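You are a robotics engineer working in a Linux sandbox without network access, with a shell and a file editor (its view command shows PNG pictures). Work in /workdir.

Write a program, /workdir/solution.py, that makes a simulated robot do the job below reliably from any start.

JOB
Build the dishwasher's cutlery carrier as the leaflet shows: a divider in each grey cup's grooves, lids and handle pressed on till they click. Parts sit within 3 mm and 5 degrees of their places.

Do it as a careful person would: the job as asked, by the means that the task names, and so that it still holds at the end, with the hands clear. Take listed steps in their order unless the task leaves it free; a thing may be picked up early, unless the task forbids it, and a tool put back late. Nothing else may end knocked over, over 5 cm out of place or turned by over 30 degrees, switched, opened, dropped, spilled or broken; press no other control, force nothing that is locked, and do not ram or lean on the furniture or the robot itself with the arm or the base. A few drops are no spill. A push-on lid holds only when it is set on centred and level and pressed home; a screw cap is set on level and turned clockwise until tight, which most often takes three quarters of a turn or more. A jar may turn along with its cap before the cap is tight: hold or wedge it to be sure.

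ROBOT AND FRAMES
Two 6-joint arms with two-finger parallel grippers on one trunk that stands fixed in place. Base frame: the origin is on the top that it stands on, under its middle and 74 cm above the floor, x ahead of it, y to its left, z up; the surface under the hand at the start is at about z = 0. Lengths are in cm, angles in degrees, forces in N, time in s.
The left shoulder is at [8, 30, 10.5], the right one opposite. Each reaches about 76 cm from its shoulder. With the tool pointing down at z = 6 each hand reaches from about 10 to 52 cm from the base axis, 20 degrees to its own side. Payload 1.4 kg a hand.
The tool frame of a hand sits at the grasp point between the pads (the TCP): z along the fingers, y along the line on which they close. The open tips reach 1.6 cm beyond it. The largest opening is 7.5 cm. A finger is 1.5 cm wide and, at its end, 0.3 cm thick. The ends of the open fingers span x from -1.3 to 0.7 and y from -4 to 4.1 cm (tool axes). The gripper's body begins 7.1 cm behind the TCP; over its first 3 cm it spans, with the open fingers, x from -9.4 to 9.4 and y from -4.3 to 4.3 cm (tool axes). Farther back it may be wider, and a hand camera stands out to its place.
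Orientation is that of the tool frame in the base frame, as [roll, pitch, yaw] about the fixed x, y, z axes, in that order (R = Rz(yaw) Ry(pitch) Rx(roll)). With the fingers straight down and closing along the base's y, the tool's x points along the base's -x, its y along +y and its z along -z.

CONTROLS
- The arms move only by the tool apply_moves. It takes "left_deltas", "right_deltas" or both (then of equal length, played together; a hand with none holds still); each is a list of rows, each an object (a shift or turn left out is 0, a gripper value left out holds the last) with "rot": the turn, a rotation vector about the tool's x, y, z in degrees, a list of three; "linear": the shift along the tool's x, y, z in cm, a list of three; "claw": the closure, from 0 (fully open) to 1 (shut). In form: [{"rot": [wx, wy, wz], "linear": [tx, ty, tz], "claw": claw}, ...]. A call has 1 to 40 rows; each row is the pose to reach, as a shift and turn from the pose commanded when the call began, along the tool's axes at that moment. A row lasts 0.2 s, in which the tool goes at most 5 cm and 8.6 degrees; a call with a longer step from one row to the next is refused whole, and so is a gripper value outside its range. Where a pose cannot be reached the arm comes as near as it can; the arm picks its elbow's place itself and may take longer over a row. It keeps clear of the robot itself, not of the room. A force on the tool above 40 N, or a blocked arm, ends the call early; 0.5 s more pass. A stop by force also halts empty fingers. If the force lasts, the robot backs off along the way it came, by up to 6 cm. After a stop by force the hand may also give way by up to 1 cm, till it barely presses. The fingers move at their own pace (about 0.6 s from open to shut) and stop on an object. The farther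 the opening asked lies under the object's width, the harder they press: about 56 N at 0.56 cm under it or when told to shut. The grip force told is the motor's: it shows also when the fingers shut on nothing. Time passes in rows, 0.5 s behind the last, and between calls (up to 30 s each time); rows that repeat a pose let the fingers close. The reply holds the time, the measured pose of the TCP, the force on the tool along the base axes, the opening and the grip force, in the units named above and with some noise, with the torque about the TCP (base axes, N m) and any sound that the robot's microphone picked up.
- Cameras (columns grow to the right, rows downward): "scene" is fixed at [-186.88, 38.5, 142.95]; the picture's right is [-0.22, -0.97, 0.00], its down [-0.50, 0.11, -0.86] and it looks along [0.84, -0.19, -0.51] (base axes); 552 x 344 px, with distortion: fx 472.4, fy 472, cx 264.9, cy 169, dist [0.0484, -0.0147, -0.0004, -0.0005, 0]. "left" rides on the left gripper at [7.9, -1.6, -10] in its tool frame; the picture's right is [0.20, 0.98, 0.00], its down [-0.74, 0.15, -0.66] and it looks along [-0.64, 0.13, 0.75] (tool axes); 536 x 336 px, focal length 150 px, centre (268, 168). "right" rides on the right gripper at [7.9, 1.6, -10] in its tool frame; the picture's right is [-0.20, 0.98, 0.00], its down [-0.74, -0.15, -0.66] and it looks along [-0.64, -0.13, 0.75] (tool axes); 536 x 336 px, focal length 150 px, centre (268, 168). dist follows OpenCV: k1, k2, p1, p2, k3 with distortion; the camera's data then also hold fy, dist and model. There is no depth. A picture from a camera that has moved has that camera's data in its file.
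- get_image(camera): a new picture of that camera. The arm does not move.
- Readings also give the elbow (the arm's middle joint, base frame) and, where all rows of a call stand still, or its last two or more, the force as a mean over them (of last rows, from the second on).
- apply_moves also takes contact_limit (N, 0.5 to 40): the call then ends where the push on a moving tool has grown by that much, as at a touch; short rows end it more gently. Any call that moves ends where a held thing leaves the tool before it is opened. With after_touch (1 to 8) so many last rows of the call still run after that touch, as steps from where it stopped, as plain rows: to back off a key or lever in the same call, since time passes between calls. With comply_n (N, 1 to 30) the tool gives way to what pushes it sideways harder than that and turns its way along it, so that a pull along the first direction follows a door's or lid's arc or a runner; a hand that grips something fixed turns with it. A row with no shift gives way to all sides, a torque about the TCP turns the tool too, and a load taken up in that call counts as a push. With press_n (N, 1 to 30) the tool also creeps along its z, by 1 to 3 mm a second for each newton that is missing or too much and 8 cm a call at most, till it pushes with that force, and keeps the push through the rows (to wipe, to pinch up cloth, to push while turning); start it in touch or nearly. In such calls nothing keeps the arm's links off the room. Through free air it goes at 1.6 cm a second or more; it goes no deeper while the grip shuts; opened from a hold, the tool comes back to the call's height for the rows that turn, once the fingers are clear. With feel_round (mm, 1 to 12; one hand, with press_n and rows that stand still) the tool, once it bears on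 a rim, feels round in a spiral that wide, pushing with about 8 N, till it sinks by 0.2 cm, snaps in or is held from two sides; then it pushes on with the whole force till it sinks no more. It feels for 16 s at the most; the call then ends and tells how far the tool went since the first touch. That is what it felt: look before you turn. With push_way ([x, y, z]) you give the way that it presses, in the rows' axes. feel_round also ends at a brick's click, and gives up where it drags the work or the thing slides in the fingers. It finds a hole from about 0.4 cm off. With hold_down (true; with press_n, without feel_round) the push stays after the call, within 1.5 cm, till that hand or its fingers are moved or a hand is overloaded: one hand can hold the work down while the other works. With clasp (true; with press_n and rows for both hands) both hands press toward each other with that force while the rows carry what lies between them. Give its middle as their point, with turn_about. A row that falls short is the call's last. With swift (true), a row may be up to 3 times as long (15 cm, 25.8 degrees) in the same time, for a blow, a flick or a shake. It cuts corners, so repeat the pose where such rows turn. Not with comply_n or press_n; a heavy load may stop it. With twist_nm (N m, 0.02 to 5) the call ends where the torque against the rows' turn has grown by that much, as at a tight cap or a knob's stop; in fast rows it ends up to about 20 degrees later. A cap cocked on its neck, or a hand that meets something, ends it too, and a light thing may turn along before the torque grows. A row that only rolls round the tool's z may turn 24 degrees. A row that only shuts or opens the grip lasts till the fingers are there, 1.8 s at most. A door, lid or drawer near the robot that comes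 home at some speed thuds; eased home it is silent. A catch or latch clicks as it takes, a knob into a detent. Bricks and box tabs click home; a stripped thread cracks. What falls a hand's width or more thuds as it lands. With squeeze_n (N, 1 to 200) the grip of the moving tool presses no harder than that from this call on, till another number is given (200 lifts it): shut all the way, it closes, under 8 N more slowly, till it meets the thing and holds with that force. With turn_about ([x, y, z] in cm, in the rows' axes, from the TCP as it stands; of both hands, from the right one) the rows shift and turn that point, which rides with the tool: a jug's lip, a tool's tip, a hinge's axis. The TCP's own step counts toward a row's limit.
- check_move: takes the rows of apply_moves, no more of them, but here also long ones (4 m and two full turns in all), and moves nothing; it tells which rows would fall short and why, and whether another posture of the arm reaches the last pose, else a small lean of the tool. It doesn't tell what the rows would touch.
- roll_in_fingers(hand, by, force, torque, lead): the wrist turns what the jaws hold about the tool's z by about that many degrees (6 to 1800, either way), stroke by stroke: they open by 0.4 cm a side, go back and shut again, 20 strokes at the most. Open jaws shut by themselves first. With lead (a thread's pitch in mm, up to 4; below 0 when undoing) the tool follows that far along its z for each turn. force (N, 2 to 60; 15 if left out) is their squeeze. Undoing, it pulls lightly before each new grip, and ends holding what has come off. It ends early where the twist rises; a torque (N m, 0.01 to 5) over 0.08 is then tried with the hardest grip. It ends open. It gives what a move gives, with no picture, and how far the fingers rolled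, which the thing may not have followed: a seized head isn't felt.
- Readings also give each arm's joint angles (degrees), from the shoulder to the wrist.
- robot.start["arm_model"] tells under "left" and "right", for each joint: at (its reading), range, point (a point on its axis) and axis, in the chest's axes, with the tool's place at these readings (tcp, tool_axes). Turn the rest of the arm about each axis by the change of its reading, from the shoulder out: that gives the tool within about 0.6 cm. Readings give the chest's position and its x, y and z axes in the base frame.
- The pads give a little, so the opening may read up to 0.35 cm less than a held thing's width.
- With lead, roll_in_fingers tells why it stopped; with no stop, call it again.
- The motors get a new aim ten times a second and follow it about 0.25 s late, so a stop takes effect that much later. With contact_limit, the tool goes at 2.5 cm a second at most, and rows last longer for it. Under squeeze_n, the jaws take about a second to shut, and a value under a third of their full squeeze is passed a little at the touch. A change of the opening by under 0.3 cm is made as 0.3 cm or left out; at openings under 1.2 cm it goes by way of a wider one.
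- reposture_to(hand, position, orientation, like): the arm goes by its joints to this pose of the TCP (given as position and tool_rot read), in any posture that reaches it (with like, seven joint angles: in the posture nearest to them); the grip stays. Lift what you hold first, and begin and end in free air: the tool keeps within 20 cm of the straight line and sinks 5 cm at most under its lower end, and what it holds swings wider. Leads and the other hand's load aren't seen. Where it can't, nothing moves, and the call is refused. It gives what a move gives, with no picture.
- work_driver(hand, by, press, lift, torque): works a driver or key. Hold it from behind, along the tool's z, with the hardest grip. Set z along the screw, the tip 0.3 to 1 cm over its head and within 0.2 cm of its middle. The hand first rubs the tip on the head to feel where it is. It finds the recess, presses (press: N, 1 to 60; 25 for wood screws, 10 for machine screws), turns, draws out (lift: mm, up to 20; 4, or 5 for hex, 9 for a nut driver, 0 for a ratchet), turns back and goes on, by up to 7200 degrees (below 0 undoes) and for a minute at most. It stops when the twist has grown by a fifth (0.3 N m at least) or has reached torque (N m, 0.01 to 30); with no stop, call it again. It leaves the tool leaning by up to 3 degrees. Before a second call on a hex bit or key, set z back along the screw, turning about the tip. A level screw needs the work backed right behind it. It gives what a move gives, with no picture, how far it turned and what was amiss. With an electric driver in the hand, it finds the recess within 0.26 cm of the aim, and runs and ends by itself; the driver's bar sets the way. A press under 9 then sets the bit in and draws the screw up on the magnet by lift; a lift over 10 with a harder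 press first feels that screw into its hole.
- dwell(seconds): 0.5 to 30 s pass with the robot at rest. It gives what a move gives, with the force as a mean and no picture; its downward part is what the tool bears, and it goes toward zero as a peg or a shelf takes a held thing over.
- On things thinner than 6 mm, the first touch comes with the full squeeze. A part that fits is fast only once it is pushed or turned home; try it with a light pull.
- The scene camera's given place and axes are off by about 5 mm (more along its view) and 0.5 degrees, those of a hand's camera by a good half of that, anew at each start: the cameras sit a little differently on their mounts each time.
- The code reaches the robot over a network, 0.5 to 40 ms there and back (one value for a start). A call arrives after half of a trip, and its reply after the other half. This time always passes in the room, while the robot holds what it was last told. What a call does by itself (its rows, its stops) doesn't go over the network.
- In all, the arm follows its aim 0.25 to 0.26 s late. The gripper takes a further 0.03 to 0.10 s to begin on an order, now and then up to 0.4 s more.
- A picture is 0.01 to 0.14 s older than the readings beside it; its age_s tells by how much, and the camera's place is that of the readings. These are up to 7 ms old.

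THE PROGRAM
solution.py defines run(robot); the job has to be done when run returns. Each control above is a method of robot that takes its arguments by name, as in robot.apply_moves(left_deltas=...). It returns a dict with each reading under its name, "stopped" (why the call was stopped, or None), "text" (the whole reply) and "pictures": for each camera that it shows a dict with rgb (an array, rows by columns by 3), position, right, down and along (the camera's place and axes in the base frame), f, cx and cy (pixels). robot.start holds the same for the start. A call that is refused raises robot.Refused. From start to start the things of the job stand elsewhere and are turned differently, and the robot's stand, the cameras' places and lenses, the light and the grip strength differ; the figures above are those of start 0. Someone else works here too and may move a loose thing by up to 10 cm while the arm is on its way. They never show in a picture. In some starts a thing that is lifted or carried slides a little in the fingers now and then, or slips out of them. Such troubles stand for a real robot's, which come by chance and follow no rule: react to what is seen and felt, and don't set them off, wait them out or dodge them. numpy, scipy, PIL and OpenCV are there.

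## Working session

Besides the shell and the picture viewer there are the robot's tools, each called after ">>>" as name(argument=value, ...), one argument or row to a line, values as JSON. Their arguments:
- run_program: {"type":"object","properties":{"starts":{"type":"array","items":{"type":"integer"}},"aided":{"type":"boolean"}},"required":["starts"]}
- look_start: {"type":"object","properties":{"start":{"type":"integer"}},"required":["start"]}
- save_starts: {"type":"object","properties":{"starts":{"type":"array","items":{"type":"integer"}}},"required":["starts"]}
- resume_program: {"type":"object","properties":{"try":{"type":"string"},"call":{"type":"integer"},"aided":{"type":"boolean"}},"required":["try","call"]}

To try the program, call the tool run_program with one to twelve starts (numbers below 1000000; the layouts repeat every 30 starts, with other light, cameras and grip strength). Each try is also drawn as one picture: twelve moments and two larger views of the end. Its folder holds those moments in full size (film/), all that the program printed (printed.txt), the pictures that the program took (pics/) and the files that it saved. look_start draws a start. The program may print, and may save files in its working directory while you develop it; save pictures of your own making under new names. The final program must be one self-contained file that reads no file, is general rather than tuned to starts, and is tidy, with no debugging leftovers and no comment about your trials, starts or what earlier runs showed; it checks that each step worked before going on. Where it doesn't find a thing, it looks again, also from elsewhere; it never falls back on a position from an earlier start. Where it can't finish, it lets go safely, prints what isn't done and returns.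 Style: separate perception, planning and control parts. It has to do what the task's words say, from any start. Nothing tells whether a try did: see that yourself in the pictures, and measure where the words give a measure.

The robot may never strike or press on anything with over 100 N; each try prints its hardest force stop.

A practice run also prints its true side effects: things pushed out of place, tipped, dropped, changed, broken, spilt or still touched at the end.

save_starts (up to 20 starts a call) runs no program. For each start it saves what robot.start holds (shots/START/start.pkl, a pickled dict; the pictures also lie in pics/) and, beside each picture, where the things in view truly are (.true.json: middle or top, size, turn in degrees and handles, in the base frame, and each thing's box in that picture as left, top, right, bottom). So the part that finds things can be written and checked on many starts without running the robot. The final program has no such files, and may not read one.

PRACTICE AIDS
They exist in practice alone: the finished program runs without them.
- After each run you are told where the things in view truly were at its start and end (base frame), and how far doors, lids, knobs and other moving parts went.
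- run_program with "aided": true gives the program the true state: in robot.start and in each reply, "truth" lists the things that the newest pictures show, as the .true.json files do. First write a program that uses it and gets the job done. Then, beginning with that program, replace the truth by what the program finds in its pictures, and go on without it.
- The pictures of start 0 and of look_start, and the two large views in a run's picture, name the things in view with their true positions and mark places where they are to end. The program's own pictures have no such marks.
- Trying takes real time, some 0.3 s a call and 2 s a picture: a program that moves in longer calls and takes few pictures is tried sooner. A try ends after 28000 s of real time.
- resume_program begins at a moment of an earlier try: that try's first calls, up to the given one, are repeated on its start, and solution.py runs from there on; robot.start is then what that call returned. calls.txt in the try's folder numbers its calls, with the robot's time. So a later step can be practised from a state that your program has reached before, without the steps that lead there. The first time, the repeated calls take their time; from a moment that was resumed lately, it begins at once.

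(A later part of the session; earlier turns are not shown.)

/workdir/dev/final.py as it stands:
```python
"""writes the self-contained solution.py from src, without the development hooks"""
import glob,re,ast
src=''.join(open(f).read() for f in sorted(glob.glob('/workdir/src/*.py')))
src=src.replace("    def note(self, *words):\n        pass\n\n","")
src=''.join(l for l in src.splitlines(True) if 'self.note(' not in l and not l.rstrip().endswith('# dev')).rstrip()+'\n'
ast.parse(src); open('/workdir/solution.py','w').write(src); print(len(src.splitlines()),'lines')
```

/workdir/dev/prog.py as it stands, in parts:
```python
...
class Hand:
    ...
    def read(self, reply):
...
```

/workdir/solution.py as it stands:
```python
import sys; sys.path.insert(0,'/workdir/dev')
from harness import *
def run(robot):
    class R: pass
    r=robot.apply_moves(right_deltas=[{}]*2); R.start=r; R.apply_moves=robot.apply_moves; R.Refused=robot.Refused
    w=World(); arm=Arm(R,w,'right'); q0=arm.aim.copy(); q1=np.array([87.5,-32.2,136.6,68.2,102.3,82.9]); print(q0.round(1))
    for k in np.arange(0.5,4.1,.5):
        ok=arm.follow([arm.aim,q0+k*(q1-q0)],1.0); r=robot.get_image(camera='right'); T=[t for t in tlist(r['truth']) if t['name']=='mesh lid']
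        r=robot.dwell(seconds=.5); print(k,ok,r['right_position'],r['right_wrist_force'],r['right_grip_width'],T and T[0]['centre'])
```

>>> resume_program(
  try="026_start129",
  call=298,
  aided=true,
)

```text
start 129: the program ran to its end; ended at 506 s after 25 calls; force stops 0; side effects: none; picture: runs/029_start129/film.png
truly, at the start (base frame, cm): carrier frame middle [21.4, -14.9, 1.8], turned -90.0 degrees; cutlery cup middle [26.3, 6.5, 5.0], turned -10.0 degrees; divider middle [19.8, -37.7, 5.7], turned -4.0 degrees; cutlery cup middle [32.7, 17.4, 5.0], turned -84.0 degrees; divider middle [27.6, -38.2, 5.7], turned -4.0 degrees; cutlery cup middle [17.2, 20.5, 5.0], turned 92.0 degrees; divider middle [35.4, -38.7, 5.7], turned -4.0 degrees; small-parts cup middle [44.4, 11.1, 5.0], turned -13.0 degrees; slotted lid middle [33.6, -29.3, 1.3], turned 87.0 degrees; slotted lid middle [37.2, -3.7, 1.3], turned -152.0 degrees; slotted lid middle [33.6, -16.2, 1.3], turned -106.0 degrees; mesh lid middle [7.2, -15.4, 1.3], turned 3.0 degrees; carrier handle middle [30.3, -46.7, 10.1], turned 0.0 degrees; hot handle middle [33.9, 29.0, 1.3], turned -70.0 degrees; dome nut middle [41.4, 34.0, 1.1], turned -90.0 degrees; filter housing middle [10.4, -67.0, 6.0], turned -90.0 degrees
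truly, at the end (base frame, cm): carrier frame middle [22.3, -10.7, 1.8], turned -93.0 degrees; cutlery cup middle [22.8, -1.3, 5.4], turned -93.0 degrees; divider middle [22.1, -13.7, 5.2], turned 87.0 degrees; cutlery cup middle [22.4, -7.5, 5.4], turned -93.0 degrees; divider middle [22.8, -1.3, 5.2], turned 87.0 degrees; cutlery cup middle [22.1, -13.8, 5.4], turned 87.0 degrees; divider middle [22.5, -7.5, 5.2], turned 87.0 degrees; small-parts cup middle [21.8, -20.0, 5.4], turned -93.0 degrees; slotted lid middle [22.8, -1.3, 11.1], turned 87.0 degrees; slotted lid middle [22.1, -13.8, 11.1], turned 87.0 degrees; slotted lid middle [22.4, -7.5, 11.1], turned -93.0 degrees; mesh lid middle [8.3, -15.6, 1.3], turned 9.0 degrees; carrier handle middle [30.3, -46.7, 10.1], turned 0.0 degrees; bell cover middle [24.9, 38.5, 1.4], turned -90.0 degrees; bonnet nut middle [17.4, 38.5, 0.8], turned -90.0 degrees; bell cover middle [24.9, 30.0, 1.4], turned -90.0 degrees
[ 92.3 -28.8 139.3  65.5 105.9  90.6]
0.5 True [5.77, -13.98, 6.3] [-2.5, -0.5, -14.8] 1.13 [7.2, -15.5, 4.0]
1.0 True [5.8, -14.19, 6.9] [-2.0, 0.0, -17.9] 1.27 [7.1, -15.6, 4.4]
1.5 True [5.71, -14.73, 8.0] [-2.7, 0.0, -16.4] 1.49 [6.8, -15.9, 5.4]
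2.0 False [6.22, -14.43, 10.54] [0.4, -0.8, 0.1] 0.0 [8.3, -15.6, 1.3]
2.5 True [6.51, -15.09, 10.98] [0.0, -0.8, -0.1] 0.0 [8.3, -15.6, 1.3]
3.0 True [6.56, -15.41, 11.84] [0.9, -0.7, 0.1] 0.0 [8.3, -15.6, 1.3]
3.5 True [6.67, -15.8, 12.77] [-0.2, 0.0, -1.2] 0.0 [8.3, -15.6, 1.3]
4.0 True [6.78, -16.19, 13.72] [0.4, -0.2, 0.0] 0.0 [8.3, -15.6, 1.3]
```

```bash
cd /workdir; python3 dev/final.py; cp solution.py dev/solution_030.py; cp -r src dev/src_v12; awk 'length>120' solution.py
```

```text
2375 lines
```

>>> run_program(
  starts=[131,132,133,134,135,136,137,138],
)

```text
start 131: the program ran to its end; ended at 568 s after 340 calls; force stops 0; side effects: none; picture: runs/030_start131/film.png
truly, at the start (base frame, cm): carrier frame middle [22.5, -9.7, 1.8], turned -98.0 degrees; cutlery cup middle [12.5, 13.7, 5.0], turned -3.0 degrees; divider middle [26.6, -33.5, 5.7], turned 0.0 degrees; cutlery cup middle [56.5, 17.6, 5.0], turned 95.0 degrees; divider middle [34.4, -33.5, 5.7], turned 0.0 degrees; cutlery cup middle [26.5, 20.8, 5.0], turned -7.0 degrees; divider middle [42.2, -33.3, 5.7], turned 0.0 degrees; small-parts cup middle [36.2, 12.2, 5.0], turned -94.0 degrees; slotted lid middle [40.3, -24.8, 1.3], turned -105.0 degrees; slotted lid middle [36.6, -4.3, 1.3], turned -88.0 degrees; slotted lid middle [40.2, -15.3, 1.3], turned -90.0 degrees; mesh lid middle [36.6, 3.8, 1.3], turned 90.0 degrees; carrier handle middle [33.9, -41.6, 10.1], turned 0.0 degrees; hot handle middle [38.9, 34.0, 1.3], turned -70.0 degrees; divider stand middle [34.4, -33.5, 1.5], turned 0.0 degrees; bell cover middle [29.9, 35.0, 1.4], turned -90.0 degrees
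truly, at the end (base frame, cm): carrier frame middle [22.6, -9.6, 1.8], turned -98.0 degrees; cutlery cup middle [23.9, -0.4, 5.4], turned 82.0 degrees; divider middle [22.1, -12.7, 5.2], turned 82.0 degrees; cutlery cup middle [22.1, -12.7, 5.4], turned -98.0 degrees; divider middle [23.0, -6.4, 5.2], turned 82.0 degrees; cutlery cup middle [23.0, -6.5, 5.4], turned -98.0 degrees; divider middle [23.9, -0.4, 5.2], turned 82.0 degrees; small-parts cup middle [21.2, -18.8, 5.4], turned -98.0 degrees; slotted lid middle [23.0, -6.5, 11.1], turned -98.0 degrees; slotted lid middle [23.9, -0.4, 11.1], turned -98.0 degrees; slotted lid middle [22.1, -12.7, 11.1], turned -98.0 degrees; mesh lid middle [21.2, -18.8, 11.1], turned 82.0 degrees; carrier handle middle [22.6, -9.6, 9.3], turned 82.0 degrees; bonnet nut middle [22.4, 35.0, 0.8], turned -90.0 degrees; bonnet nut middle [22.4, 43.5, 0.8], turned -90.0 degrees; bell cover middle [29.9, 35.0, 1.4], turned -90.0 degrees
The carrier is built.

start 132: the program ran to its end; ended at 717 s after 391 calls; force stops 0; side effects: none; picture: runs/030_start132/film.png
truly, at the start (base frame, cm): carrier frame middle [29.4, -30.1, 1.8], turned -91.0 degrees; cutlery cup middle [9.9, -13.3, 5.0], turned 145.0 degrees; divider middle [26.6, -53.5, 5.7], turned 0.0 degrees; cutlery cup middle [35.3, -7.9, 5.0], turned 5.0 degrees; divider middle [34.4, -53.5, 5.7], turned 0.0 degrees; cutlery cup middle [22.6, -7.5, 5.0], turned 39.0 degrees; divider middle [42.2, -53.5, 5.7], turned 0.0 degrees; small-parts cup middle [15.5, 5.4, 5.0], turned 123.0 degrees; slotted lid middle [44.4, -45.0, 1.3], turned -96.0 degrees; slotted lid middle [43.2, -26.7, 1.3], turned -95.0 degrees; slotted lid middle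 [43.8, -36.5, 1.3], turned -86.0 degrees; mesh lid middle [47.3, -10.8, 1.3], turned 5.0 degrees; carrier handle middle [31.2, -62.3, 10.1], turned -3.0 degrees; cold handle middle [38.9, 24.0, 1.3], turned -35.0 degrees; bell cover middle [29.9, 23.5, 1.4], turned -90.0 degrees; dome nut middle [46.4, 19.0, 1.1], turned -90.0 degrees
truly, at the end (base frame, cm): carrier frame middle [22.4, -10.6, 1.8], turned -94.0 degrees; cutlery cup middle [23.2, -1.3, 5.4], turned 86.0 degrees; divider middle [22.1, -13.7, 5.2], turned -94.0 degrees; cutlery cup middle [22.6, -7.5, 5.4], turned -94.0 degrees; divider middle [22.6, -7.5, 5.2], turned -94.0 degrees; cutlery cup middle [22.1, -13.7, 5.4], turned -94.0 degrees; divider middle [23.2, -1.3, 5.2], turned 85.0 degrees; small-parts cup middle [21.7, -19.9, 5.4], turned 86.0 degrees; slotted lid middle [22.1, -13.7, 11.1], turned 86.0 degrees; slotted lid middle [23.2, -1.3, 11.1], turned -94.0 degrees; slotted lid middle [22.6, -7.5, 11.1], turned 86.0 degrees; mesh lid middle [21.7, -19.9, 11.1], turned 86.0 degrees; carrier handle middle [22.4, -10.6, 9.3], turned 85.0 degrees; faucet base middle [35.4, 46.0, 6.3], turned -90.0 degrees; bonnet nut middle [22.4, 23.5, 0.8], turned -90.0 degrees; bell cover middle [29.9, 23.5, 1.4], turned -90.0 degrees
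Setback: the frame is not where it was
Setback: no way to seat a divider
Setback: no way to seat a divider
The carrier is built.

start 133: the program ran to its end; ended at 540 s after 315 calls; force stops 0; side effects: none; picture: runs/030_start133/film.png
truly, at the start (base frame, cm): carrier frame middle [20.3, -1.0, 1.8], turned 107.0 degrees; cutlery cup middle [2.9, 14.4, 5.0], turned 103.0 degrees; divider middle [28.8, -25.0, 5.7], turned 6.0 degrees; cutlery cup middle [54.3, 32.6, 5.0], turned 0.0 degrees; divider middle [36.6, -24.3, 5.7], turned 6.0 degrees; cutlery cup middle [16.4, 23.9, 5.0], turned 87.0 degrees; divider middle [44.3, -23.5, 5.7], turned 6.0 degrees; small-parts cup middle [34.9, 23.1, 5.0], turned 178.0 degrees; slotted lid middle [44.7, -13.9, 1.3], turned -79.0 degrees; slotted lid middle [37.8, 11.0, 1.3], turned -61.0 degrees; slotted lid middle [40.0, -4.0, 1.3], turned -109.0 degrees; mesh lid middle [44.7, 26.8, 1.3], turned -11.0 degrees; carrier handle middle [29.3, -34.0, 10.1], turned 4.0 degrees; divider stand middle [36.6, -24.3, 1.5], turned 6.0 degrees; bell cover middle [29.9, 45.0, 1.4], turned -90.0 degrees; bonnet nut middle [22.4, 45.0, 0.8], turned -90.0 degrees
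truly, at the end (base frame, cm): carrier frame middle [20.2, -1.1, 1.8], turned 107.0 degrees; cutlery cup middle [17.4, 7.7, 5.4], turned 107.0 degrees; divider middle [21.1, -4.0, 5.2], turned 107.0 degrees; cutlery cup middle [19.3, 1.8, 5.4], turned -73.0 degrees; divider middle [19.3, 1.8, 5.2], turned 107.0 degrees; cutlery cup middle [21.1, -4.1, 5.4], turned 107.0 degrees; divider middle [17.4, 7.8, 5.2], turned 107.0 degrees; small-parts cup middle [23.0, -10.0, 5.4], turned 107.0 degrees; slotted lid middle [21.1, -4.1, 11.1], turned -73.0 degrees; slotted lid middle [17.4, 7.7, 11.1], turned -73.0 degrees; slotted lid middle [19.3, 1.8, 11.1], turned -73.0 degrees; mesh lid middle [23.0, -10.0, 11.1], turned -72.0 degrees; carrier handle middle [20.2, -1.1, 9.3], turned 107.0 degrees; filter housing middle [25.4, -52.0, 6.0], turned -90.0 degrees; filter housing middle [15.4, -52.0, 6.0], turned -90.0 degrees; bonnet nut middle [22.4, 45.0, 0.8], turned -90.0 degrees
The carrier is built.

start 134: the program ran to its end; ended at 558 s after 338 calls; force stops 0; side effects: none; picture: runs/030_start134/film.png
truly, at the start (base frame, cm): carrier frame middle [22.9, -12.8, 1.8], turned 62.0 degrees; cutlery cup middle [27.7, 15.8, 5.0], turned 173.0 degrees; divider middle [28.5, -34.7, 5.7], turned 2.0 degrees; cutlery cup middle [40.7, 22.4, 5.0], turned -87.0 degrees; divider middle [36.3, -34.4, 5.7], turned 2.0 degrees; cutlery cup middle [15.4, 20.5, 5.0], turned -166.0 degrees; divider middle [44.1, -34.1, 5.7], turned 2.0 degrees; small-parts cup middle [42.4, 12.6, 5.0], turned 110.0 degrees; slotted lid middle [41.6, -24.4, 1.3], turned -82.0 degrees; slotted lid middle [43.2, -6.2, 1.3], turned -86.0 degrees; slotted lid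 middle [42.5, -15.6, 1.3], turned -85.0 degrees; mesh lid middle [41.1, 1.6, 1.3], turned -89.0 degrees; carrier handle middle [33.3, -45.1, 10.1], turned 3.0 degrees; hot handle middle [38.9, 34.0, 1.3], turned -70.0 degrees; divider stand middle [36.3, -34.4, 1.5], turned 2.0 degrees; bell cover middle [29.9, 35.0, 1.4], turned -90.0 degrees
truly, at the end (base frame, cm): carrier frame middle [22.6, -12.8, 1.8], turned 61.0 degrees; cutlery cup middle [24.1, -10.0, 5.4], turned 61.0 degrees; divider middle [21.1, -15.4, 5.2], turned 61.0 degrees; cutlery cup middle [27.1, -4.6, 5.4], turned -119.0 degrees; divider middle [24.2, -10.0, 5.2], turned 61.0 degrees; cutlery cup middle [21.1, -15.4, 5.4], turned -119.0 degrees; divider middle [27.1, -4.6, 5.2], turned 61.0 degrees; small-parts cup middle [18.2, -21.0, 5.4], turned 62.0 degrees; slotted lid middle [21.1, -15.4, 11.1], turned -119.0 degrees; slotted lid middle [24.1, -10.0, 11.1], turned -119.0 degrees; slotted lid middle [27.1, -4.6, 11.1], turned -118.0 degrees; mesh lid middle [18.2, -21.0, 11.1], turned -118.0 degrees; carrier handle middle [22.6, -12.8, 9.3], turned 61.0 degrees; bonnet nut middle [22.4, 35.0, 0.8], turned -90.0 degrees; bell cover middle [29.9, 35.0, 1.4], turned -90.0 degrees; bonnet nut middle [22.4, 43.5, 0.8], turned -90.0 degrees
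The carrier is built.

start 135: the program ran to its end; ended at 571 s after 331 calls; force stops 0; side effects: none; picture: runs/030_start135/film.png
truly, at the start (base frame, cm): carrier frame middle [25.9, -15.0, 1.8], turned -90.0 degrees; cutlery cup middle [18.4, 6.8, 5.0], turned 7.0 degrees; divider middle [29.7, -38.0, 5.7], turned -5.0 degrees; cutlery cup middle [57.8, 12.9, 5.0], turned -66.0 degrees; divider middle [37.5, -38.7, 5.7], turned -5.0 degrees; cutlery cup middle [29.6, 11.6, 5.0], turned -143.0 degrees; divider middle [45.2, -39.5, 5.7], turned -5.0 degrees; small-parts cup middle [41.8, 4.6, 5.0], turned -102.0 degrees; slotted lid middle [40.1, -26.8, 1.3], turned 117.0 degrees; slotted lid middle [37.9, -8.9, 1.3], turned -3.0 degrees; slotted lid middle [46.8, -10.1, 1.3], turned -2.0 degrees; mesh lid middle [10.2, -12.9, 1.3], turned 26.0 degrees; carrier handle middle [38.1, -49.8, 10.1], turned -6.0 degrees; filter housing middle [15.4, -67.0, 6.0], turned -90.0 degrees; filter housing middle [25.4, -67.0, 6.0], turned -90.0 degrees; hot handle middle [38.9, 29.0, 1.3], turned -70.0 degrees
truly, at the end (base frame, cm): carrier frame middle [23.9, -10.4, 1.8], turned -94.0 degrees; cutlery cup middle [24.6, -1.1, 5.4], turned -94.0 degrees; divider middle [23.7, -13.4, 5.2], turned 86.0 degrees; cutlery cup middle [23.7, -13.5, 5.4], turned 86.0 degrees; divider middle [24.6, -1.1, 5.2], turned 86.0 degrees; cutlery cup middle [24.1, -7.3, 5.4], turned -94.0 degrees; divider middle [24.2, -7.2, 5.2], turned 86.0 degrees; small-parts cup middle [23.3, -19.8, 5.4], turned -94.0 degrees; slotted lid middle [24.1, -7.3, 11.1], turned -94.0 degrees; slotted lid middle [23.7, -13.5, 11.1], turned -94.0 degrees; slotted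 lid middle [24.6, -1.1, 11.1], turned 86.0 degrees; mesh lid middle [23.3, -19.8, 11.1], turned 86.0 degrees; carrier handle middle [23.9, -10.4, 9.3], turned 86.0 degrees; bonnet nut middle [22.4, 38.5, 0.8], turned -90.0 degrees; bell cover middle [29.9, 38.5, 1.4], turned -90.0 degrees; bonnet nut middle [22.4, 30.0, 0.8], turned -90.0 degrees
The carrier is built.

start 136: the program ran to its end; ended at 556 s after 328 calls; force stops 0; side effects: none; picture: runs/030_start136/film.png
truly, at the start (base frame, cm): carrier frame middle [16.3, -8.0, 1.8], turned -82.0 degrees; cutlery cup middle [6.0, 14.5, 5.0], turned 101.0 degrees; divider middle [23.0, -31.1, 5.7], turned 7.0 degrees; cutlery cup middle [46.2, 25.0, 5.0], turned -164.0 degrees; divider middle [30.8, -30.1, 5.7], turned 7.0 degrees; cutlery cup middle [18.2, 23.4, 5.0], turned -35.0 degrees; divider middle [38.5, -29.2, 5.7], turned 7.0 degrees; small-parts cup middle [31.8, 22.0, 5.0], turned 84.0 degrees; slotted lid middle [37.6, -19.8, 1.3], turned -96.0 degrees; slotted lid middle [37.4, -1.7, 1.3], turned -86.0 degrees; slotted lid middle [31.7, -10.5, 1.3], turned 101.0 degrees; mesh lid middle [30.6, 10.6, 1.3], turned -64.0 degrees; carrier handle middle [29.4, -39.3, 10.1], turned -1.0 degrees; divider stand middle [30.8, -30.1, 1.5], turned 7.0 degrees; hot handle middle [33.9, 39.0, 1.3], turned -70.0 degrees; handle stand middle [29.4, -39.3, 1.7], turned -1.0 degrees
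truly, at the end (base frame, cm): carrier frame middle [16.3, -7.8, 1.8], turned -83.0 degrees; cutlery cup middle [16.7, -10.8, 5.4], turned 97.0 degrees; divider middle [16.7, -10.8, 5.2], turned 97.0 degrees; cutlery cup middle [15.1, 1.4, 5.4], turned 97.0 degrees; divider middle [16.0, -4.7, 5.2], turned 98.0 degrees; cutlery cup middle [16.0, -4.7, 5.4], turned -83.0 degrees; divider middle [15.1, 1.4, 5.2], turned 97.0 degrees; small-parts cup middle [17.4, -17.1, 5.4], turned 97.0 degrees; slotted lid middle [16.7, -10.8, 11.1], turned -83.0 degrees; slotted lid middle [16.0, -4.7, 11.1], turned -83.0 degrees; slotted lid middle [15.1, 1.4, 11.1], turned 97.0 degrees; mesh lid middle [17.4, -17.1, 11.1], turned -83.0 degrees; carrier handle middle [16.3, -7.8, 9.3], turned 97.0 degrees; bell cover middle [24.9, 40.0, 1.4], turned -90.0 degrees; handle stand middle [29.3, -39.3, 1.7], turned -1.0 degrees; bonnet nut middle [17.4, 40.0, 0.8], turned -90.0 degrees
The carrier is built.

start 137: the program ran to its end; ended at 644 s after 370 calls; force stops 0; side effects: none; picture: runs/030_start137/film.png
truly, at the start (base frame, cm): carrier frame middle [22.6, -14.5, 1.8], turned 100.0 degrees; cutlery cup middle [34.0, 12.3, 5.0], turned -74.0 degrees; divider middle [17.8, -35.7, 5.7], turned -1.0 degrees; cutlery cup middle [40.1, 23.1, 5.0], turned -10.0 degrees; divider middle [25.6, -35.8, 5.7], turned -1.0 degrees; cutlery cup middle [22.7, 22.5, 5.0], turned 77.0 degrees; divider middle [33.4, -35.9, 5.7], turned -1.0 degrees; small-parts cup middle [53.7, 12.2, 5.0], turned 128.0 degrees; slotted lid middle [37.3, -25.3, 1.3], turned -82.0 degrees; slotted lid middle [39.5, -6.2, 1.3], turned -76.0 degrees; slotted lid middle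 [40.1, -15.3, 1.3], turned -80.0 degrees; mesh lid middle [39.9, 2.9, 1.3], turned -87.0 degrees; carrier handle middle [34.7, -44.9, 10.1], turned -6.0 degrees; hot handle middle [38.9, 34.0, 1.3], turned -70.0 degrees; bell cover middle [29.9, 35.0, 1.4], turned -90.0 degrees; dome nut middle [46.4, 39.0, 1.1], turned -90.0 degrees
truly, at the end (base frame, cm): carrier frame middle [21.1, -10.4, 1.8], turned 87.0 degrees; cutlery cup middle [21.3, -7.3, 5.4], turned -93.0 degrees; divider middle [20.9, -13.5, 5.2], turned 87.0 degrees; cutlery cup middle [21.5, -1.1, 5.4], turned -93.0 degrees; divider middle [21.3, -7.3, 5.2], turned 87.0 degrees; cutlery cup middle [20.9, -13.5, 5.4], turned 87.0 degrees; divider middle [21.5, -1.1, 5.2], turned 87.0 degrees; small-parts cup middle [20.6, -19.7, 5.4], turned 87.0 degrees; slotted lid middle [21.3, -7.3, 11.1], turned 87.0 degrees; slotted lid middle [21.5, -1.1, 11.1], turned -93.0 degrees; slotted lid middle [20.9, -13.5, 11.1], turned -93.0 degrees; mesh lid middle [20.6, -19.7, 11.1], turned -93.0 degrees; carrier handle middle [21.1, -10.4, 9.3], turned 87.0 degrees; bell cover middle [29.9, 35.0, 1.4], turned -90.0 degrees; bell cover middle [29.9, 43.5, 1.4], turned -90.0 degrees; divider stand middle [25.6, -35.7, 1.5], turned -1.0 degrees
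Setback: the green cup is not where it was
Setback: no way to seat a divider
The carrier is built.

start 138: the program ran to its end; ended at 558 s after 331 calls; force stops 0; side effects: none; picture: runs/030_start138/film.png
truly, at the start (base frame, cm): carrier frame middle [26.8, 0.7, 1.8], turned -85.0 degrees; cutlery cup middle [13.3, 4.2, 5.0], turned -137.0 degrees; divider middle [24.6, -22.7, 5.7], turned -1.0 degrees; cutlery cup middle [29.7, 34.8, 5.0], turned 169.0 degrees; divider middle [32.4, -22.8, 5.7], turned -1.0 degrees; cutlery cup middle [9.8, 15.9, 5.0], turned 127.0 degrees; divider middle [40.2, -22.9, 5.7], turned -1.0 degrees; small-parts cup middle [37.2, 23.4, 5.0], turned -124.0 degrees; slotted lid middle [40.0, -14.4, 1.3], turned -83.0 degrees; slotted lid middle [42.6, 3.8, 1.3], turned -81.0 degrees; slotted lid middle [40.1, -5.4, 1.3], turned -95.0 degrees; mesh lid middle [42.6, 13.3, 1.3], turned -91.0 degrees; carrier handle middle [27.2, -34.2, 10.2], turned 9.0 degrees; divider stand middle [32.4, -22.8, 1.5], turned -1.0 degrees; hot handle middle [38.9, 44.0, 1.3], turned -70.0 degrees; handle stand middle [27.1, -33.5, 1.7], turned 9.0 degrees
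truly, at the end (base frame, cm): carrier frame middle [19.6, -5.7, 1.8], turned -113.0 degrees; cutlery cup middle [23.3, 3.0, 5.4], turned -113.0 degrees; divider middle [20.9, -2.8, 5.2], turned 66.0 degrees; cutlery cup middle [20.9, -2.8, 5.4], turned 67.0 degrees; divider middle [23.3, 3.0, 5.2], turned 67.0 degrees; cutlery cup middle [18.5, -8.5, 5.4], turned 67.0 degrees; divider middle [18.5, -8.5, 5.2], turned 67.0 degrees; small-parts cup middle [16.0, -14.2, 5.4], turned 67.0 degrees; slotted lid middle [20.9, -2.8, 11.1], turned -113.0 degrees; slotted lid middle [18.5, -8.5, 11.1], turned -113.0 degrees; slotted lid middle [23.3, 3.0, 11.1], turned -113.0 degrees; mesh lid middle [16.0, -14.2, 11.1], turned -113.0 degrees; carrier handle middle [19.6, -5.7, 9.3], turned 67.0 degrees; filter housing middle [25.4, -52.0, 6.0], turned -90.0 degrees; filter housing middle [15.4, -52.0, 6.0], turned -90.0 degrees; bonnet nut middle [22.4, 45.0, 0.8], turned -90.0 degrees
The carrier is built.
```

>>> run_program(
  starts=[139,140,141,142,143,144,145,146],
)

```text
start 139: the program ran to its end; ended at 653 s after 384 calls; force stops 0; side effects: none; picture: runs/031_start139/film.png
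truly, at the start (base frame, cm): carrier frame middle [24.2, -23.2, 1.8], turned -98.0 degrees; cutlery cup middle [49.8, 8.3, 5.0], turned 0.0 degrees; divider middle [21.8, -44.3, 5.7], turned 0.0 degrees; cutlery cup middle [39.3, 12.3, 5.0], turned -106.0 degrees; divider middle [29.6, -44.3, 5.7], turned 0.0 degrees; cutlery cup middle [17.0, 15.2, 5.0], turned 20.0 degrees; divider middle [37.4, -44.3, 5.7], turned 0.0 degrees; small-parts cup middle [42.6, -4.2, 5.0], turned -68.0 degrees; slotted lid middle [38.5, -35.7, 1.3], turned 84.0 degrees; slotted lid middle [39.6, -17.4, 1.3], turned -96.0 degrees; slotted lid middle [43.8, -26.2, 1.3], turned -82.0 degrees; mesh lid middle [26.7, 3.0, 1.3], turned 98.0 degrees; carrier handle middle [28.0, -54.2, 10.1], turned -7.0 degrees; cold handle middle [38.9, 34.0, 1.3], turned -35.0 degrees; hot handle middle [38.9, 24.0, 1.3], turned -70.0 degrees; dome nut middle [46.4, 29.0, 1.1], turned -90.0 degrees
truly, at the end (base frame, cm): carrier frame middle [22.0, -10.6, 1.8], turned -95.0 degrees; cutlery cup middle [21.7, -13.7, 5.4], turned -95.0 degrees; divider middle [21.7, -13.6, 5.2], turned 85.0 degrees; cutlery cup middle [22.3, -7.5, 5.4], turned -95.0 degrees; divider middle [22.3, -7.5, 5.2], turned 85.0 degrees; cutlery cup middle [22.8, -1.3, 5.4], turned -95.0 degrees; divider middle [22.8, -1.3, 5.2], turned 85.0 degrees; small-parts cup middle [21.3, -19.9, 5.4], turned -95.0 degrees; slotted lid middle [22.3, -7.5, 11.1], turned 85.0 degrees; slotted lid middle [22.8, -1.3, 11.1], turned -95.0 degrees; slotted lid middle [21.7, -13.7, 11.1], turned -95.0 degrees; mesh lid middle [21.3, -19.9, 11.1], turned 85.0 degrees; carrier handle middle [22.0, -10.6, 9.3], turned 85.0 degrees; bell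 cover middle [29.9, 33.5, 1.4], turned -90.0 degrees; divider stand middle [29.6, -44.3, 1.5], turned 0.0 degrees; bell cover middle [29.9, 25.0, 1.4], turned -90.0 degrees
Setback: the grey cup is not where it was
The carrier is built.

start 140: the program ran to its end; ended at 623 s after 373 calls; force stops 0; side effects: none; picture: runs/031_start140/film.png
truly, at the start (base frame, cm): carrier frame middle [16.0, -8.4, 1.8], turned 85.0 degrees; cutlery cup middle [20.9, 13.6, 5.0], turned -103.0 degrees; divider middle [22.0, -29.7, 5.7], turned 3.0 degrees; cutlery cup middle [41.1, 25.1, 5.0], turned -85.0 degrees; divider middle [29.8, -29.2, 5.7], turned 3.0 degrees; cutlery cup middle [19.5, 28.6, 5.0], turned 92.0 degrees; divider middle [37.6, -28.8, 5.7], turned 3.0 degrees; small-parts cup middle [46.3, 11.1, 5.0], turned 175.0 degrees; slotted lid middle [30.7, -17.7, 1.3], turned -153.0 degrees; slotted lid middle [26.9, 2.8, 1.3], turned 4.0 degrees; slotted lid middle [42.6, -13.9, 1.3], turned 77.0 degrees; mesh lid middle [39.8, -1.9, 1.3], turned -101.0 degrees; carrier handle middle [39.9, -43.0, 10.1], turned -4.0 degrees; hot handle middle [38.9, 34.0, 1.3], turned -70.0 degrees; divider stand middle [29.8, -29.2, 1.5], turned 3.0 degrees; bell cover middle [29.9, 35.0, 1.4], turned -90.0 degrees
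truly, at the end (base frame, cm): carrier frame middle [15.3, -8.7, 1.8], turned 83.0 degrees; cutlery cup middle [16.4, 0.7, 5.4], turned -97.0 degrees; divider middle [15.0, -11.6, 5.2], turned 83.0 degrees; cutlery cup middle [15.8, -5.5, 5.4], turned -97.0 degrees; divider middle [15.8, -5.5, 5.2], turned 83.0 degrees; cutlery cup middle [15.0, -11.7, 5.4], turned 83.0 degrees; divider middle [16.4, 0.7, 5.2], turned 83.0 degrees; small-parts cup middle [14.2, -17.9, 5.4], turned -97.0 degrees; slotted lid middle [15.8, -5.5, 11.1], turned -97.0 degrees; slotted lid middle [15.0, -11.7, 11.1], turned 83.0 degrees; slotted lid middle [16.4, 0.7, 11.1], turned 83.0 degrees; mesh lid middle [14.2, -17.9, 11.1], turned -97.0 degrees; carrier handle middle [15.3, -8.7, 9.3], turned 83.0 degrees; bonnet nut middle [22.4, 35.0, 0.8], turned -90.0 degrees; bell cover middle [29.9, 35.0, 1.4], turned -90.0 degrees; bonnet nut middle [22.4, 43.5, 0.8], turned -90.0 degrees
Setback: the grey cup is not where it was
Setback: the green cup does not go in
The carrier is built.

start 141: the program ran to its end; ended at 556 s after 333 calls; force stops 0; side effects: none; picture: runs/031_start141/film.png
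truly, at the start (base frame, cm): carrier frame middle [25.7, -22.3, 1.8], turned 100.0 degrees; cutlery cup middle [26.0, -1.4, 5.0], turned -93.0 degrees; divider middle [26.4, -43.4, 5.7], turned 1.0 degrees; cutlery cup middle [51.3, 14.4, 5.0], turned 147.0 degrees; divider middle [34.2, -43.3, 5.7], turned 1.0 degrees; cutlery cup middle [18.9, 13.5, 5.0], turned -133.0 degrees; divider middle [42.0, -43.2, 5.7], turned 1.0 degrees; small-parts cup middle [35.0, 12.6, 5.0], turned -8.0 degrees; slotted lid middle [45.0, -34.3, 1.3], turned -86.0 degrees; slotted lid middle [41.8, -11.2, 1.3], turned -72.0 degrees; slotted lid middle [44.2, -22.0, 1.3], turned 121.0 degrees; mesh lid middle [44.6, -0.1, 1.3], turned 140.0 degrees; carrier handle middle [35.9, -52.6, 10.1], turned 5.0 degrees; cold handle middle [38.9, 34.0, 1.3], turned -35.0 degrees; filter housing middle [15.4, -72.0, 6.0], turned -90.0 degrees; hot handle middle [38.9, 24.0, 1.3], turned -70.0 degrees
truly, at the end (base frame, cm): carrier frame middle [21.5, -10.3, 1.8], turned 86.0 degrees; cutlery cup middle [22.2, -1.0, 5.4], turned -94.0 degrees; divider middle [21.7, -7.2, 5.2], turned 86.0 degrees; cutlery cup middle [21.3, -13.4, 5.4], turned 86.0 degrees; divider middle [21.3, -13.4, 5.2], turned 86.0 degrees; cutlery cup middle [21.7, -7.2, 5.4], turned -94.0 degrees; divider middle [22.2, -1.0, 5.2], turned 86.0 degrees; small-parts cup middle [20.8, -19.6, 5.4], turned -94.0 degrees; slotted lid middle [21.7, -7.2, 11.1], turned 86.0 degrees; slotted lid middle [21.3, -13.4, 11.1], turned -94.0 degrees; slotted lid middle [22.2, -1.0, 11.1], turned -94.0 degrees; mesh lid middle [20.8, -19.6, 11.1], turned 86.0 degrees; carrier handle middle [21.5, -10.3, 9.3], turned 86.0 degrees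; bonnet nut middle [22.4, 33.5, 0.8], turned -90.0 degrees; bell cover middle [29.9, 33.5, 1.4], turned -90.0 degrees; divider stand middle [34.2, -43.3, 1.5], turned 1.0 degrees
The carrier is built.

start 142: the program ran to its end; ended at 592 s after 340 calls; force stops 0; side effects: none; picture: runs/031_start142/film.png
truly, at the start (base frame, cm): carrier frame middle [23.3, -30.6, 1.8], turned -99.0 degrees; cutlery cup middle [21.6, -8.1, 5.0], turned -85.0 degrees; divider middle [25.0, -52.8, 5.7], turned 2.0 degrees; cutlery cup middle [39.7, 3.6, 5.0], turned -171.0 degrees; divider middle [32.8, -52.5, 5.7], turned 2.0 degrees; cutlery cup middle [21.5, 4.1, 5.0], turned -77.0 degrees; divider middle [40.6, -52.2, 5.7], turned 2.0 degrees; small-parts cup middle [37.3, -8.2, 5.0], turned -66.0 degrees; slotted lid middle [36.8, -44.1, 1.3], turned -87.0 degrees; slotted lid middle [41.9, -25.2, 1.3], turned -87.0 degrees; slotted lid middle [45.2, -34.2, 1.3], turned -111.0 degrees; mesh lid middle [41.6, -17.3, 1.3], turned -87.0 degrees; carrier handle middle [39.6, -63.7, 10.1], turned -10.0 degrees; cold handle middle [38.9, 24.0, 1.3], turned -35.0 degrees; bell cover middle [29.9, 23.5, 1.4], turned -90.0 degrees; dome nut middle [46.4, 19.0, 1.1], turned -90.0 degrees
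truly, at the end (base frame, cm): carrier frame middle [22.5, -10.6, 1.8], turned -104.0 degrees; cutlery cup middle [23.3, -7.6, 5.4], turned -104.0 degrees; divider middle [21.8, -13.5, 5.2], turned 77.0 degrees; cutlery cup middle [21.8, -13.6, 5.4], turned 76.0 degrees; divider middle [23.3, -7.6, 5.2], turned 76.0 degrees; cutlery cup middle [24.7, -1.5, 5.4], turned -104.0 degrees; divider middle [24.7, -1.4, 5.2], turned 76.0 degrees; small-parts cup middle [20.4, -19.7, 5.4], turned -104.0 degrees; slotted lid middle [24.7, -1.5, 11.1], turned 76.0 degrees; slotted lid middle [21.8, -13.6, 11.1], turned -104.0 degrees; slotted lid middle [23.3, -7.6, 11.1], turned -104.0 degrees; mesh lid middle [20.4, -19.7, 11.1], turned -104.0 degrees; carrier handle middle [22.5, -10.6, 9.3], turned 76.0 degrees; faucet base middle [35.4, 46.0, 6.3], turned -90.0 degrees; bonnet nut middle [22.4, 23.5, 0.8], turned -90.0 degrees; bell cover middle [29.9, 23.5, 1.4], turned -90.0 degrees
Setback: the grey cup is not where it was
The carrier is built.

start 143: the program ran to its end; ended at 547 s after 321 calls; force stops 0; side effects: none; picture: runs/031_start143/film.png
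truly, at the start (base frame, cm): carrier frame middle [21.7, -2.2, 1.8], turned -69.0 degrees; cutlery cup middle [15.6, 21.7, 5.0], turned -89.0 degrees; divider middle [21.5, -22.7, 5.7], turned -2.0 degrees; cutlery cup middle [48.7, 30.8, 5.0], turned 17.0 degrees; divider middle [29.3, -23.0, 5.7], turned -2.0 degrees; cutlery cup middle [22.9, 35.9, 5.0], turned -11.0 degrees; divider middle [37.1, -23.3, 5.7], turned -2.0 degrees; small-parts cup middle [38.0, 23.4, 5.0], turned -93.0 degrees; slotted lid middle [41.7, -14.3, 1.3], turned -93.0 degrees; slotted lid middle [38.1, 2.7, 1.3], turned -82.0 degrees; slotted lid middle [41.0, -5.8, 1.3], turned -98.0 degrees; mesh lid middle [42.4, 13.3, 1.3], turned -91.0 degrees; carrier handle middle [35.6, -34.3, 10.2], turned 5.0 degrees; divider stand middle [29.3, -23.0, 1.5], turned -2.0 degrees; handle stand middle [35.6, -33.7, 1.7], turned 5.0 degrees; hot handle middle [38.9, 44.0, 1.3], turned -70.0 degrees
truly, at the end (base frame, cm): carrier frame middle [21.7, -2.2, 1.8], turned -69.0 degrees; cutlery cup middle [22.9, -5.1, 5.4], turned -69.0 degrees; divider middle [22.9, -5.1, 5.2], turned 111.0 degrees; cutlery cup middle [18.4, 6.5, 5.4], turned -69.0 degrees; divider middle [20.6, 0.7, 5.2], turned 111.0 degrees; cutlery cup middle [20.6, 0.7, 5.4], turned -69.0 degrees; divider middle [18.4, 6.5, 5.2], turned 111.0 degrees; small-parts cup middle [25.1, -10.9, 5.4], turned -69.0 degrees; slotted lid middle [22.9, -5.1, 11.1], turned -69.0 degrees; slotted lid middle [18.4, 6.5, 11.1], turned -69.0 degrees; slotted lid middle [20.6, 0.7, 11.1], turned -69.0 degrees; mesh lid middle [25.1, -10.9, 11.1], turned -69.0 degrees; carrier handle middle [21.7, -2.2, 9.3], turned 111.0 degrees;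 filter housing middle [25.4, -52.0, 6.0], turned -90.0 degrees; bell cover middle [29.9, 45.0, 1.4], turned -90.0 degrees; filter housing middle [15.4, -52.0, 6.0], turned -90.0 degrees
The carrier is built.

start 144: the program ran to its end; ended at 562 s after 316 calls; force stops 0; side effects: none; picture: runs/031_start144/film.png
truly, at the start (base frame, cm): carrier frame middle [25.9, -30.0, 1.8], turned -90.0 degrees; cutlery cup middle [4.3, -15.8, 5.0], turned 108.0 degrees; cutlery cup middle [25.7, 2.8, 5.0], turned 127.0 degrees; divider middle [31.2, -53.1, 5.7], turned 2.0 degrees; cutlery cup middle [14.8, -14.2, 5.0], turned 177.0 degrees; divider middle [39.0, -52.9, 5.7], turned 2.0 degrees; small-parts cup middle [13.5, 7.6, 5.0], turned 72.0 degrees; slotted lid middle [40.2, -43.6, 1.3], turned -90.0 degrees; slotted lid middle [41.3, -27.6, 1.3], turned -91.0 degrees; slotted lid middle [40.7, -35.9, 1.3], turned -90.0 degrees; mesh lid middle [40.7, -14.1, 1.3], turned -82.0 degrees; carrier handle middle [23.3, -63.8, 10.1], turned 4.0 degrees; cold handle middle [38.9, 24.0, 1.3], turned -35.0 degrees; bell cover middle [29.9, 23.5, 1.4], turned -90.0 degrees; dome nut middle [46.4, 19.0, 1.1], turned -90.0 degrees; hot handle middle [38.9, 14.0, 1.3], turned -70.0 degrees
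truly, at the end (base frame, cm): carrier frame middle [22.9, -10.1, 1.8], turned -94.0 degrees; cutlery cup middle [22.7, -13.2, 5.4], turned -94.0 degrees; divider middle [22.7, -13.2, 5.2], turned 86.0 degrees; cutlery cup middle [23.5, -0.7, 5.4], turned 86.0 degrees; divider middle [23.5, -0.7, 5.2], turned 86.0 degrees; cutlery cup middle [23.1, -6.9, 5.4], turned 86.0 degrees; divider middle [23.1, -6.9, 5.2], turned 86.0 degrees; small-parts cup middle [22.2, -19.4, 5.4], turned -94.0 degrees; slotted lid middle [23.5, -0.7, 11.1], turned 86.0 degrees; slotted lid middle [23.1, -6.9, 11.1], turned -94.0 degrees; slotted lid middle [22.7, -13.2, 11.1], turned 86.0 degrees; mesh lid middle [22.2, -19.4, 11.1], turned -94.0 degrees; carrier handle middle [22.9, -10.1, 9.3], turned 86.0 degrees; faucet base middle [35.4, 46.0, 6.3], turned -90.0 degrees; bonnet nut middle [22.4, 23.5, 0.8], turned -90.0 degrees; bell cover middle [29.9, 23.5, 1.4], turned -90.0 degrees
The carrier is built.

start 145: the program ran to its end; ended at 593 s after 361 calls; force stops 0; side effects: none; picture: runs/031_start145/film.png
truly, at the start (base frame, cm): carrier frame middle [25.9, -20.0, 1.8], turned -90.0 degrees; cutlery cup middle [1.7, -15.2, 5.0], turned 26.0 degrees; divider middle [29.5, -45.2, 5.7], turned 0.0 degrees; cutlery cup middle [49.3, 16.1, 5.0], turned 91.0 degrees; divider middle [37.3, -45.2, 5.7], turned 0.0 degrees; cutlery cup middle [12.5, 12.5, 5.0], turned 29.0 degrees; divider middle [45.1, -45.2, 5.7], turned 0.0 degrees; small-parts cup middle [44.3, 2.4, 5.0], turned 78.0 degrees; slotted lid middle [40.1, -35.3, 1.3], turned 76.0 degrees; slotted lid middle [39.1, -16.6, 1.3], turned 91.0 degrees; slotted lid middle [43.3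, -24.8, 1.3], turned -101.0 degrees; mesh lid middle [44.5, -6.9, 1.3], turned -77.0 degrees; carrier handle middle [28.7, -53.2, 10.1], turned -1.0 degrees; cold handle middle [38.9, 34.0, 1.3], turned -35.0 degrees; hot handle middle [38.9, 24.0, 1.3], turned -70.0 degrees; dome nut middle [46.4, 29.0, 1.1], turned -90.0 degrees
truly, at the end (base frame, cm): carrier frame middle [23.1, -10.4, 1.8], turned -96.0 degrees; cutlery cup middle [23.5, -7.3, 5.4], turned -96.0 degrees; divider middle [22.9, -13.5, 5.2], turned 84.0 degrees; cutlery cup middle [22.9, -13.5, 5.4], turned -96.0 degrees; divider middle [23.5, -7.3, 5.2], turned 84.0 degrees; cutlery cup middle [24.1, -1.1, 5.4], turned -96.0 degrees; divider middle [24.2, -1.1, 5.2], turned 84.0 degrees; small-parts cup middle [22.2, -19.7, 5.4], turned 84.0 degrees; slotted lid middle [22.9, -13.5, 11.1], turned 84.0 degrees; slotted lid middle [24.1, -1.1, 11.1], turned 84.0 degrees; slotted lid middle [23.5, -7.3, 11.1], turned -96.0 degrees; mesh lid middle [22.2, -19.7, 11.1], turned -96.0 degrees; carrier handle middle [23.1, -10.4, 9.3], turned 84.0 degrees; bonnet nut middle [22.4, 33.5, 0.8], turned -90.0 degrees; bell cover middle [29.9, 33.5, 1.4], turned -90.0 degrees; bonnet nut middle [22.4, 25.0, 0.8], turned -90.0 degrees
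Setback: the slotted lid is not where it was
The carrier is built.

start 146: the program ran to its end; ended at 591 s after 349 calls; force stops 0; side effects: none; picture: runs/031_start146/film.png
truly, at the start (base frame, cm): carrier frame middle [24.0, -29.1, 1.8], turned -83.0 degrees; cutlery cup middle [13.4, -7.3, 5.0], turned -75.0 degrees; divider middle [13.9, -50.1, 5.7], turned -10.0 degrees; cutlery cup middle [56.0, -2.5, 5.0], turned -64.0 degrees; divider middle [21.6, -51.4, 5.7], turned -10.0 degrees; cutlery cup middle [30.3, -6.6, 5.0], turned 89.0 degrees; divider middle [29.3, -52.7, 5.7], turned -10.0 degrees; small-parts cup middle [41.7, -7.7, 5.0], turned -78.0 degrees; slotted lid middle [41.6, -50.1, 1.3], turned -77.0 degrees; slotted lid middle [43.2, -26.2, 1.3], turned -76.0 degrees; slotted lid middle [41.5, -40.0, 1.3], turned -112.0 degrees; mesh lid middle [42.7, -16.8, 1.3], turned -92.0 degrees; carrier handle middle [35.2, -64.9, 10.1], turned -8.0 degrees; cold handle middle [38.9, 24.0, 1.3], turned -35.0 degrees; bell cover middle [29.9, 23.5, 1.4], turned -90.0 degrees; dome nut middle [46.4, 19.0, 1.1], turned -90.0 degrees
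truly, at the end (base frame, cm): carrier frame middle [22.8, -10.4, 1.8], turned -94.0 degrees; cutlery cup middle [23.0, -7.3, 5.4], turned -94.0 degrees; divider middle [22.6, -13.4, 5.2], turned 86.0 degrees; cutlery cup middle [22.6, -13.4, 5.4], turned -94.0 degrees; divider middle [23.0, -7.2, 5.2], turned 86.0 degrees; cutlery cup middle [23.4, -1.0, 5.4], turned 86.0 degrees; divider middle [23.4, -1.0, 5.2], turned 85.0 degrees; small-parts cup middle [22.1, -19.7, 5.4], turned -94.0 degrees; slotted lid middle [23.4, -1.0, 11.1], turned 86.0 degrees; slotted lid middle [23.0, -7.3, 11.1], turned 86.0 degrees; slotted lid middle [22.6, -13.4, 11.1], turned -95.0 degrees; mesh lid middle [22.1, -19.7, 11.1], turned -94.0 degrees; carrier handle middle [22.8, -10.4, 9.3], turned 86.0 degrees; faucet base middle [35.4, 46.0, 6.3], turned -90.0 degrees; divider stand middle [21.6, -51.4, 1.5], turned -10.0 degrees; bonnet nut middle [22.4, 23.5, 0.8], turned -90.0 degrees
Setback: the green cup slipped out of the fingers
The carrier is built.
```

```bash
cd /workdir && cmp solution.py dev/solution_030.py && echo same && python3 -c "import ast;ast.parse(open('solution.py').read());print('parses')" && wc -l solution.py && grep -nE "open\(|pickle|truth|\.json|imwrite|np\.save|np\.load" solution.py | head
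```

```text
same
parses
2375 solution.py
```

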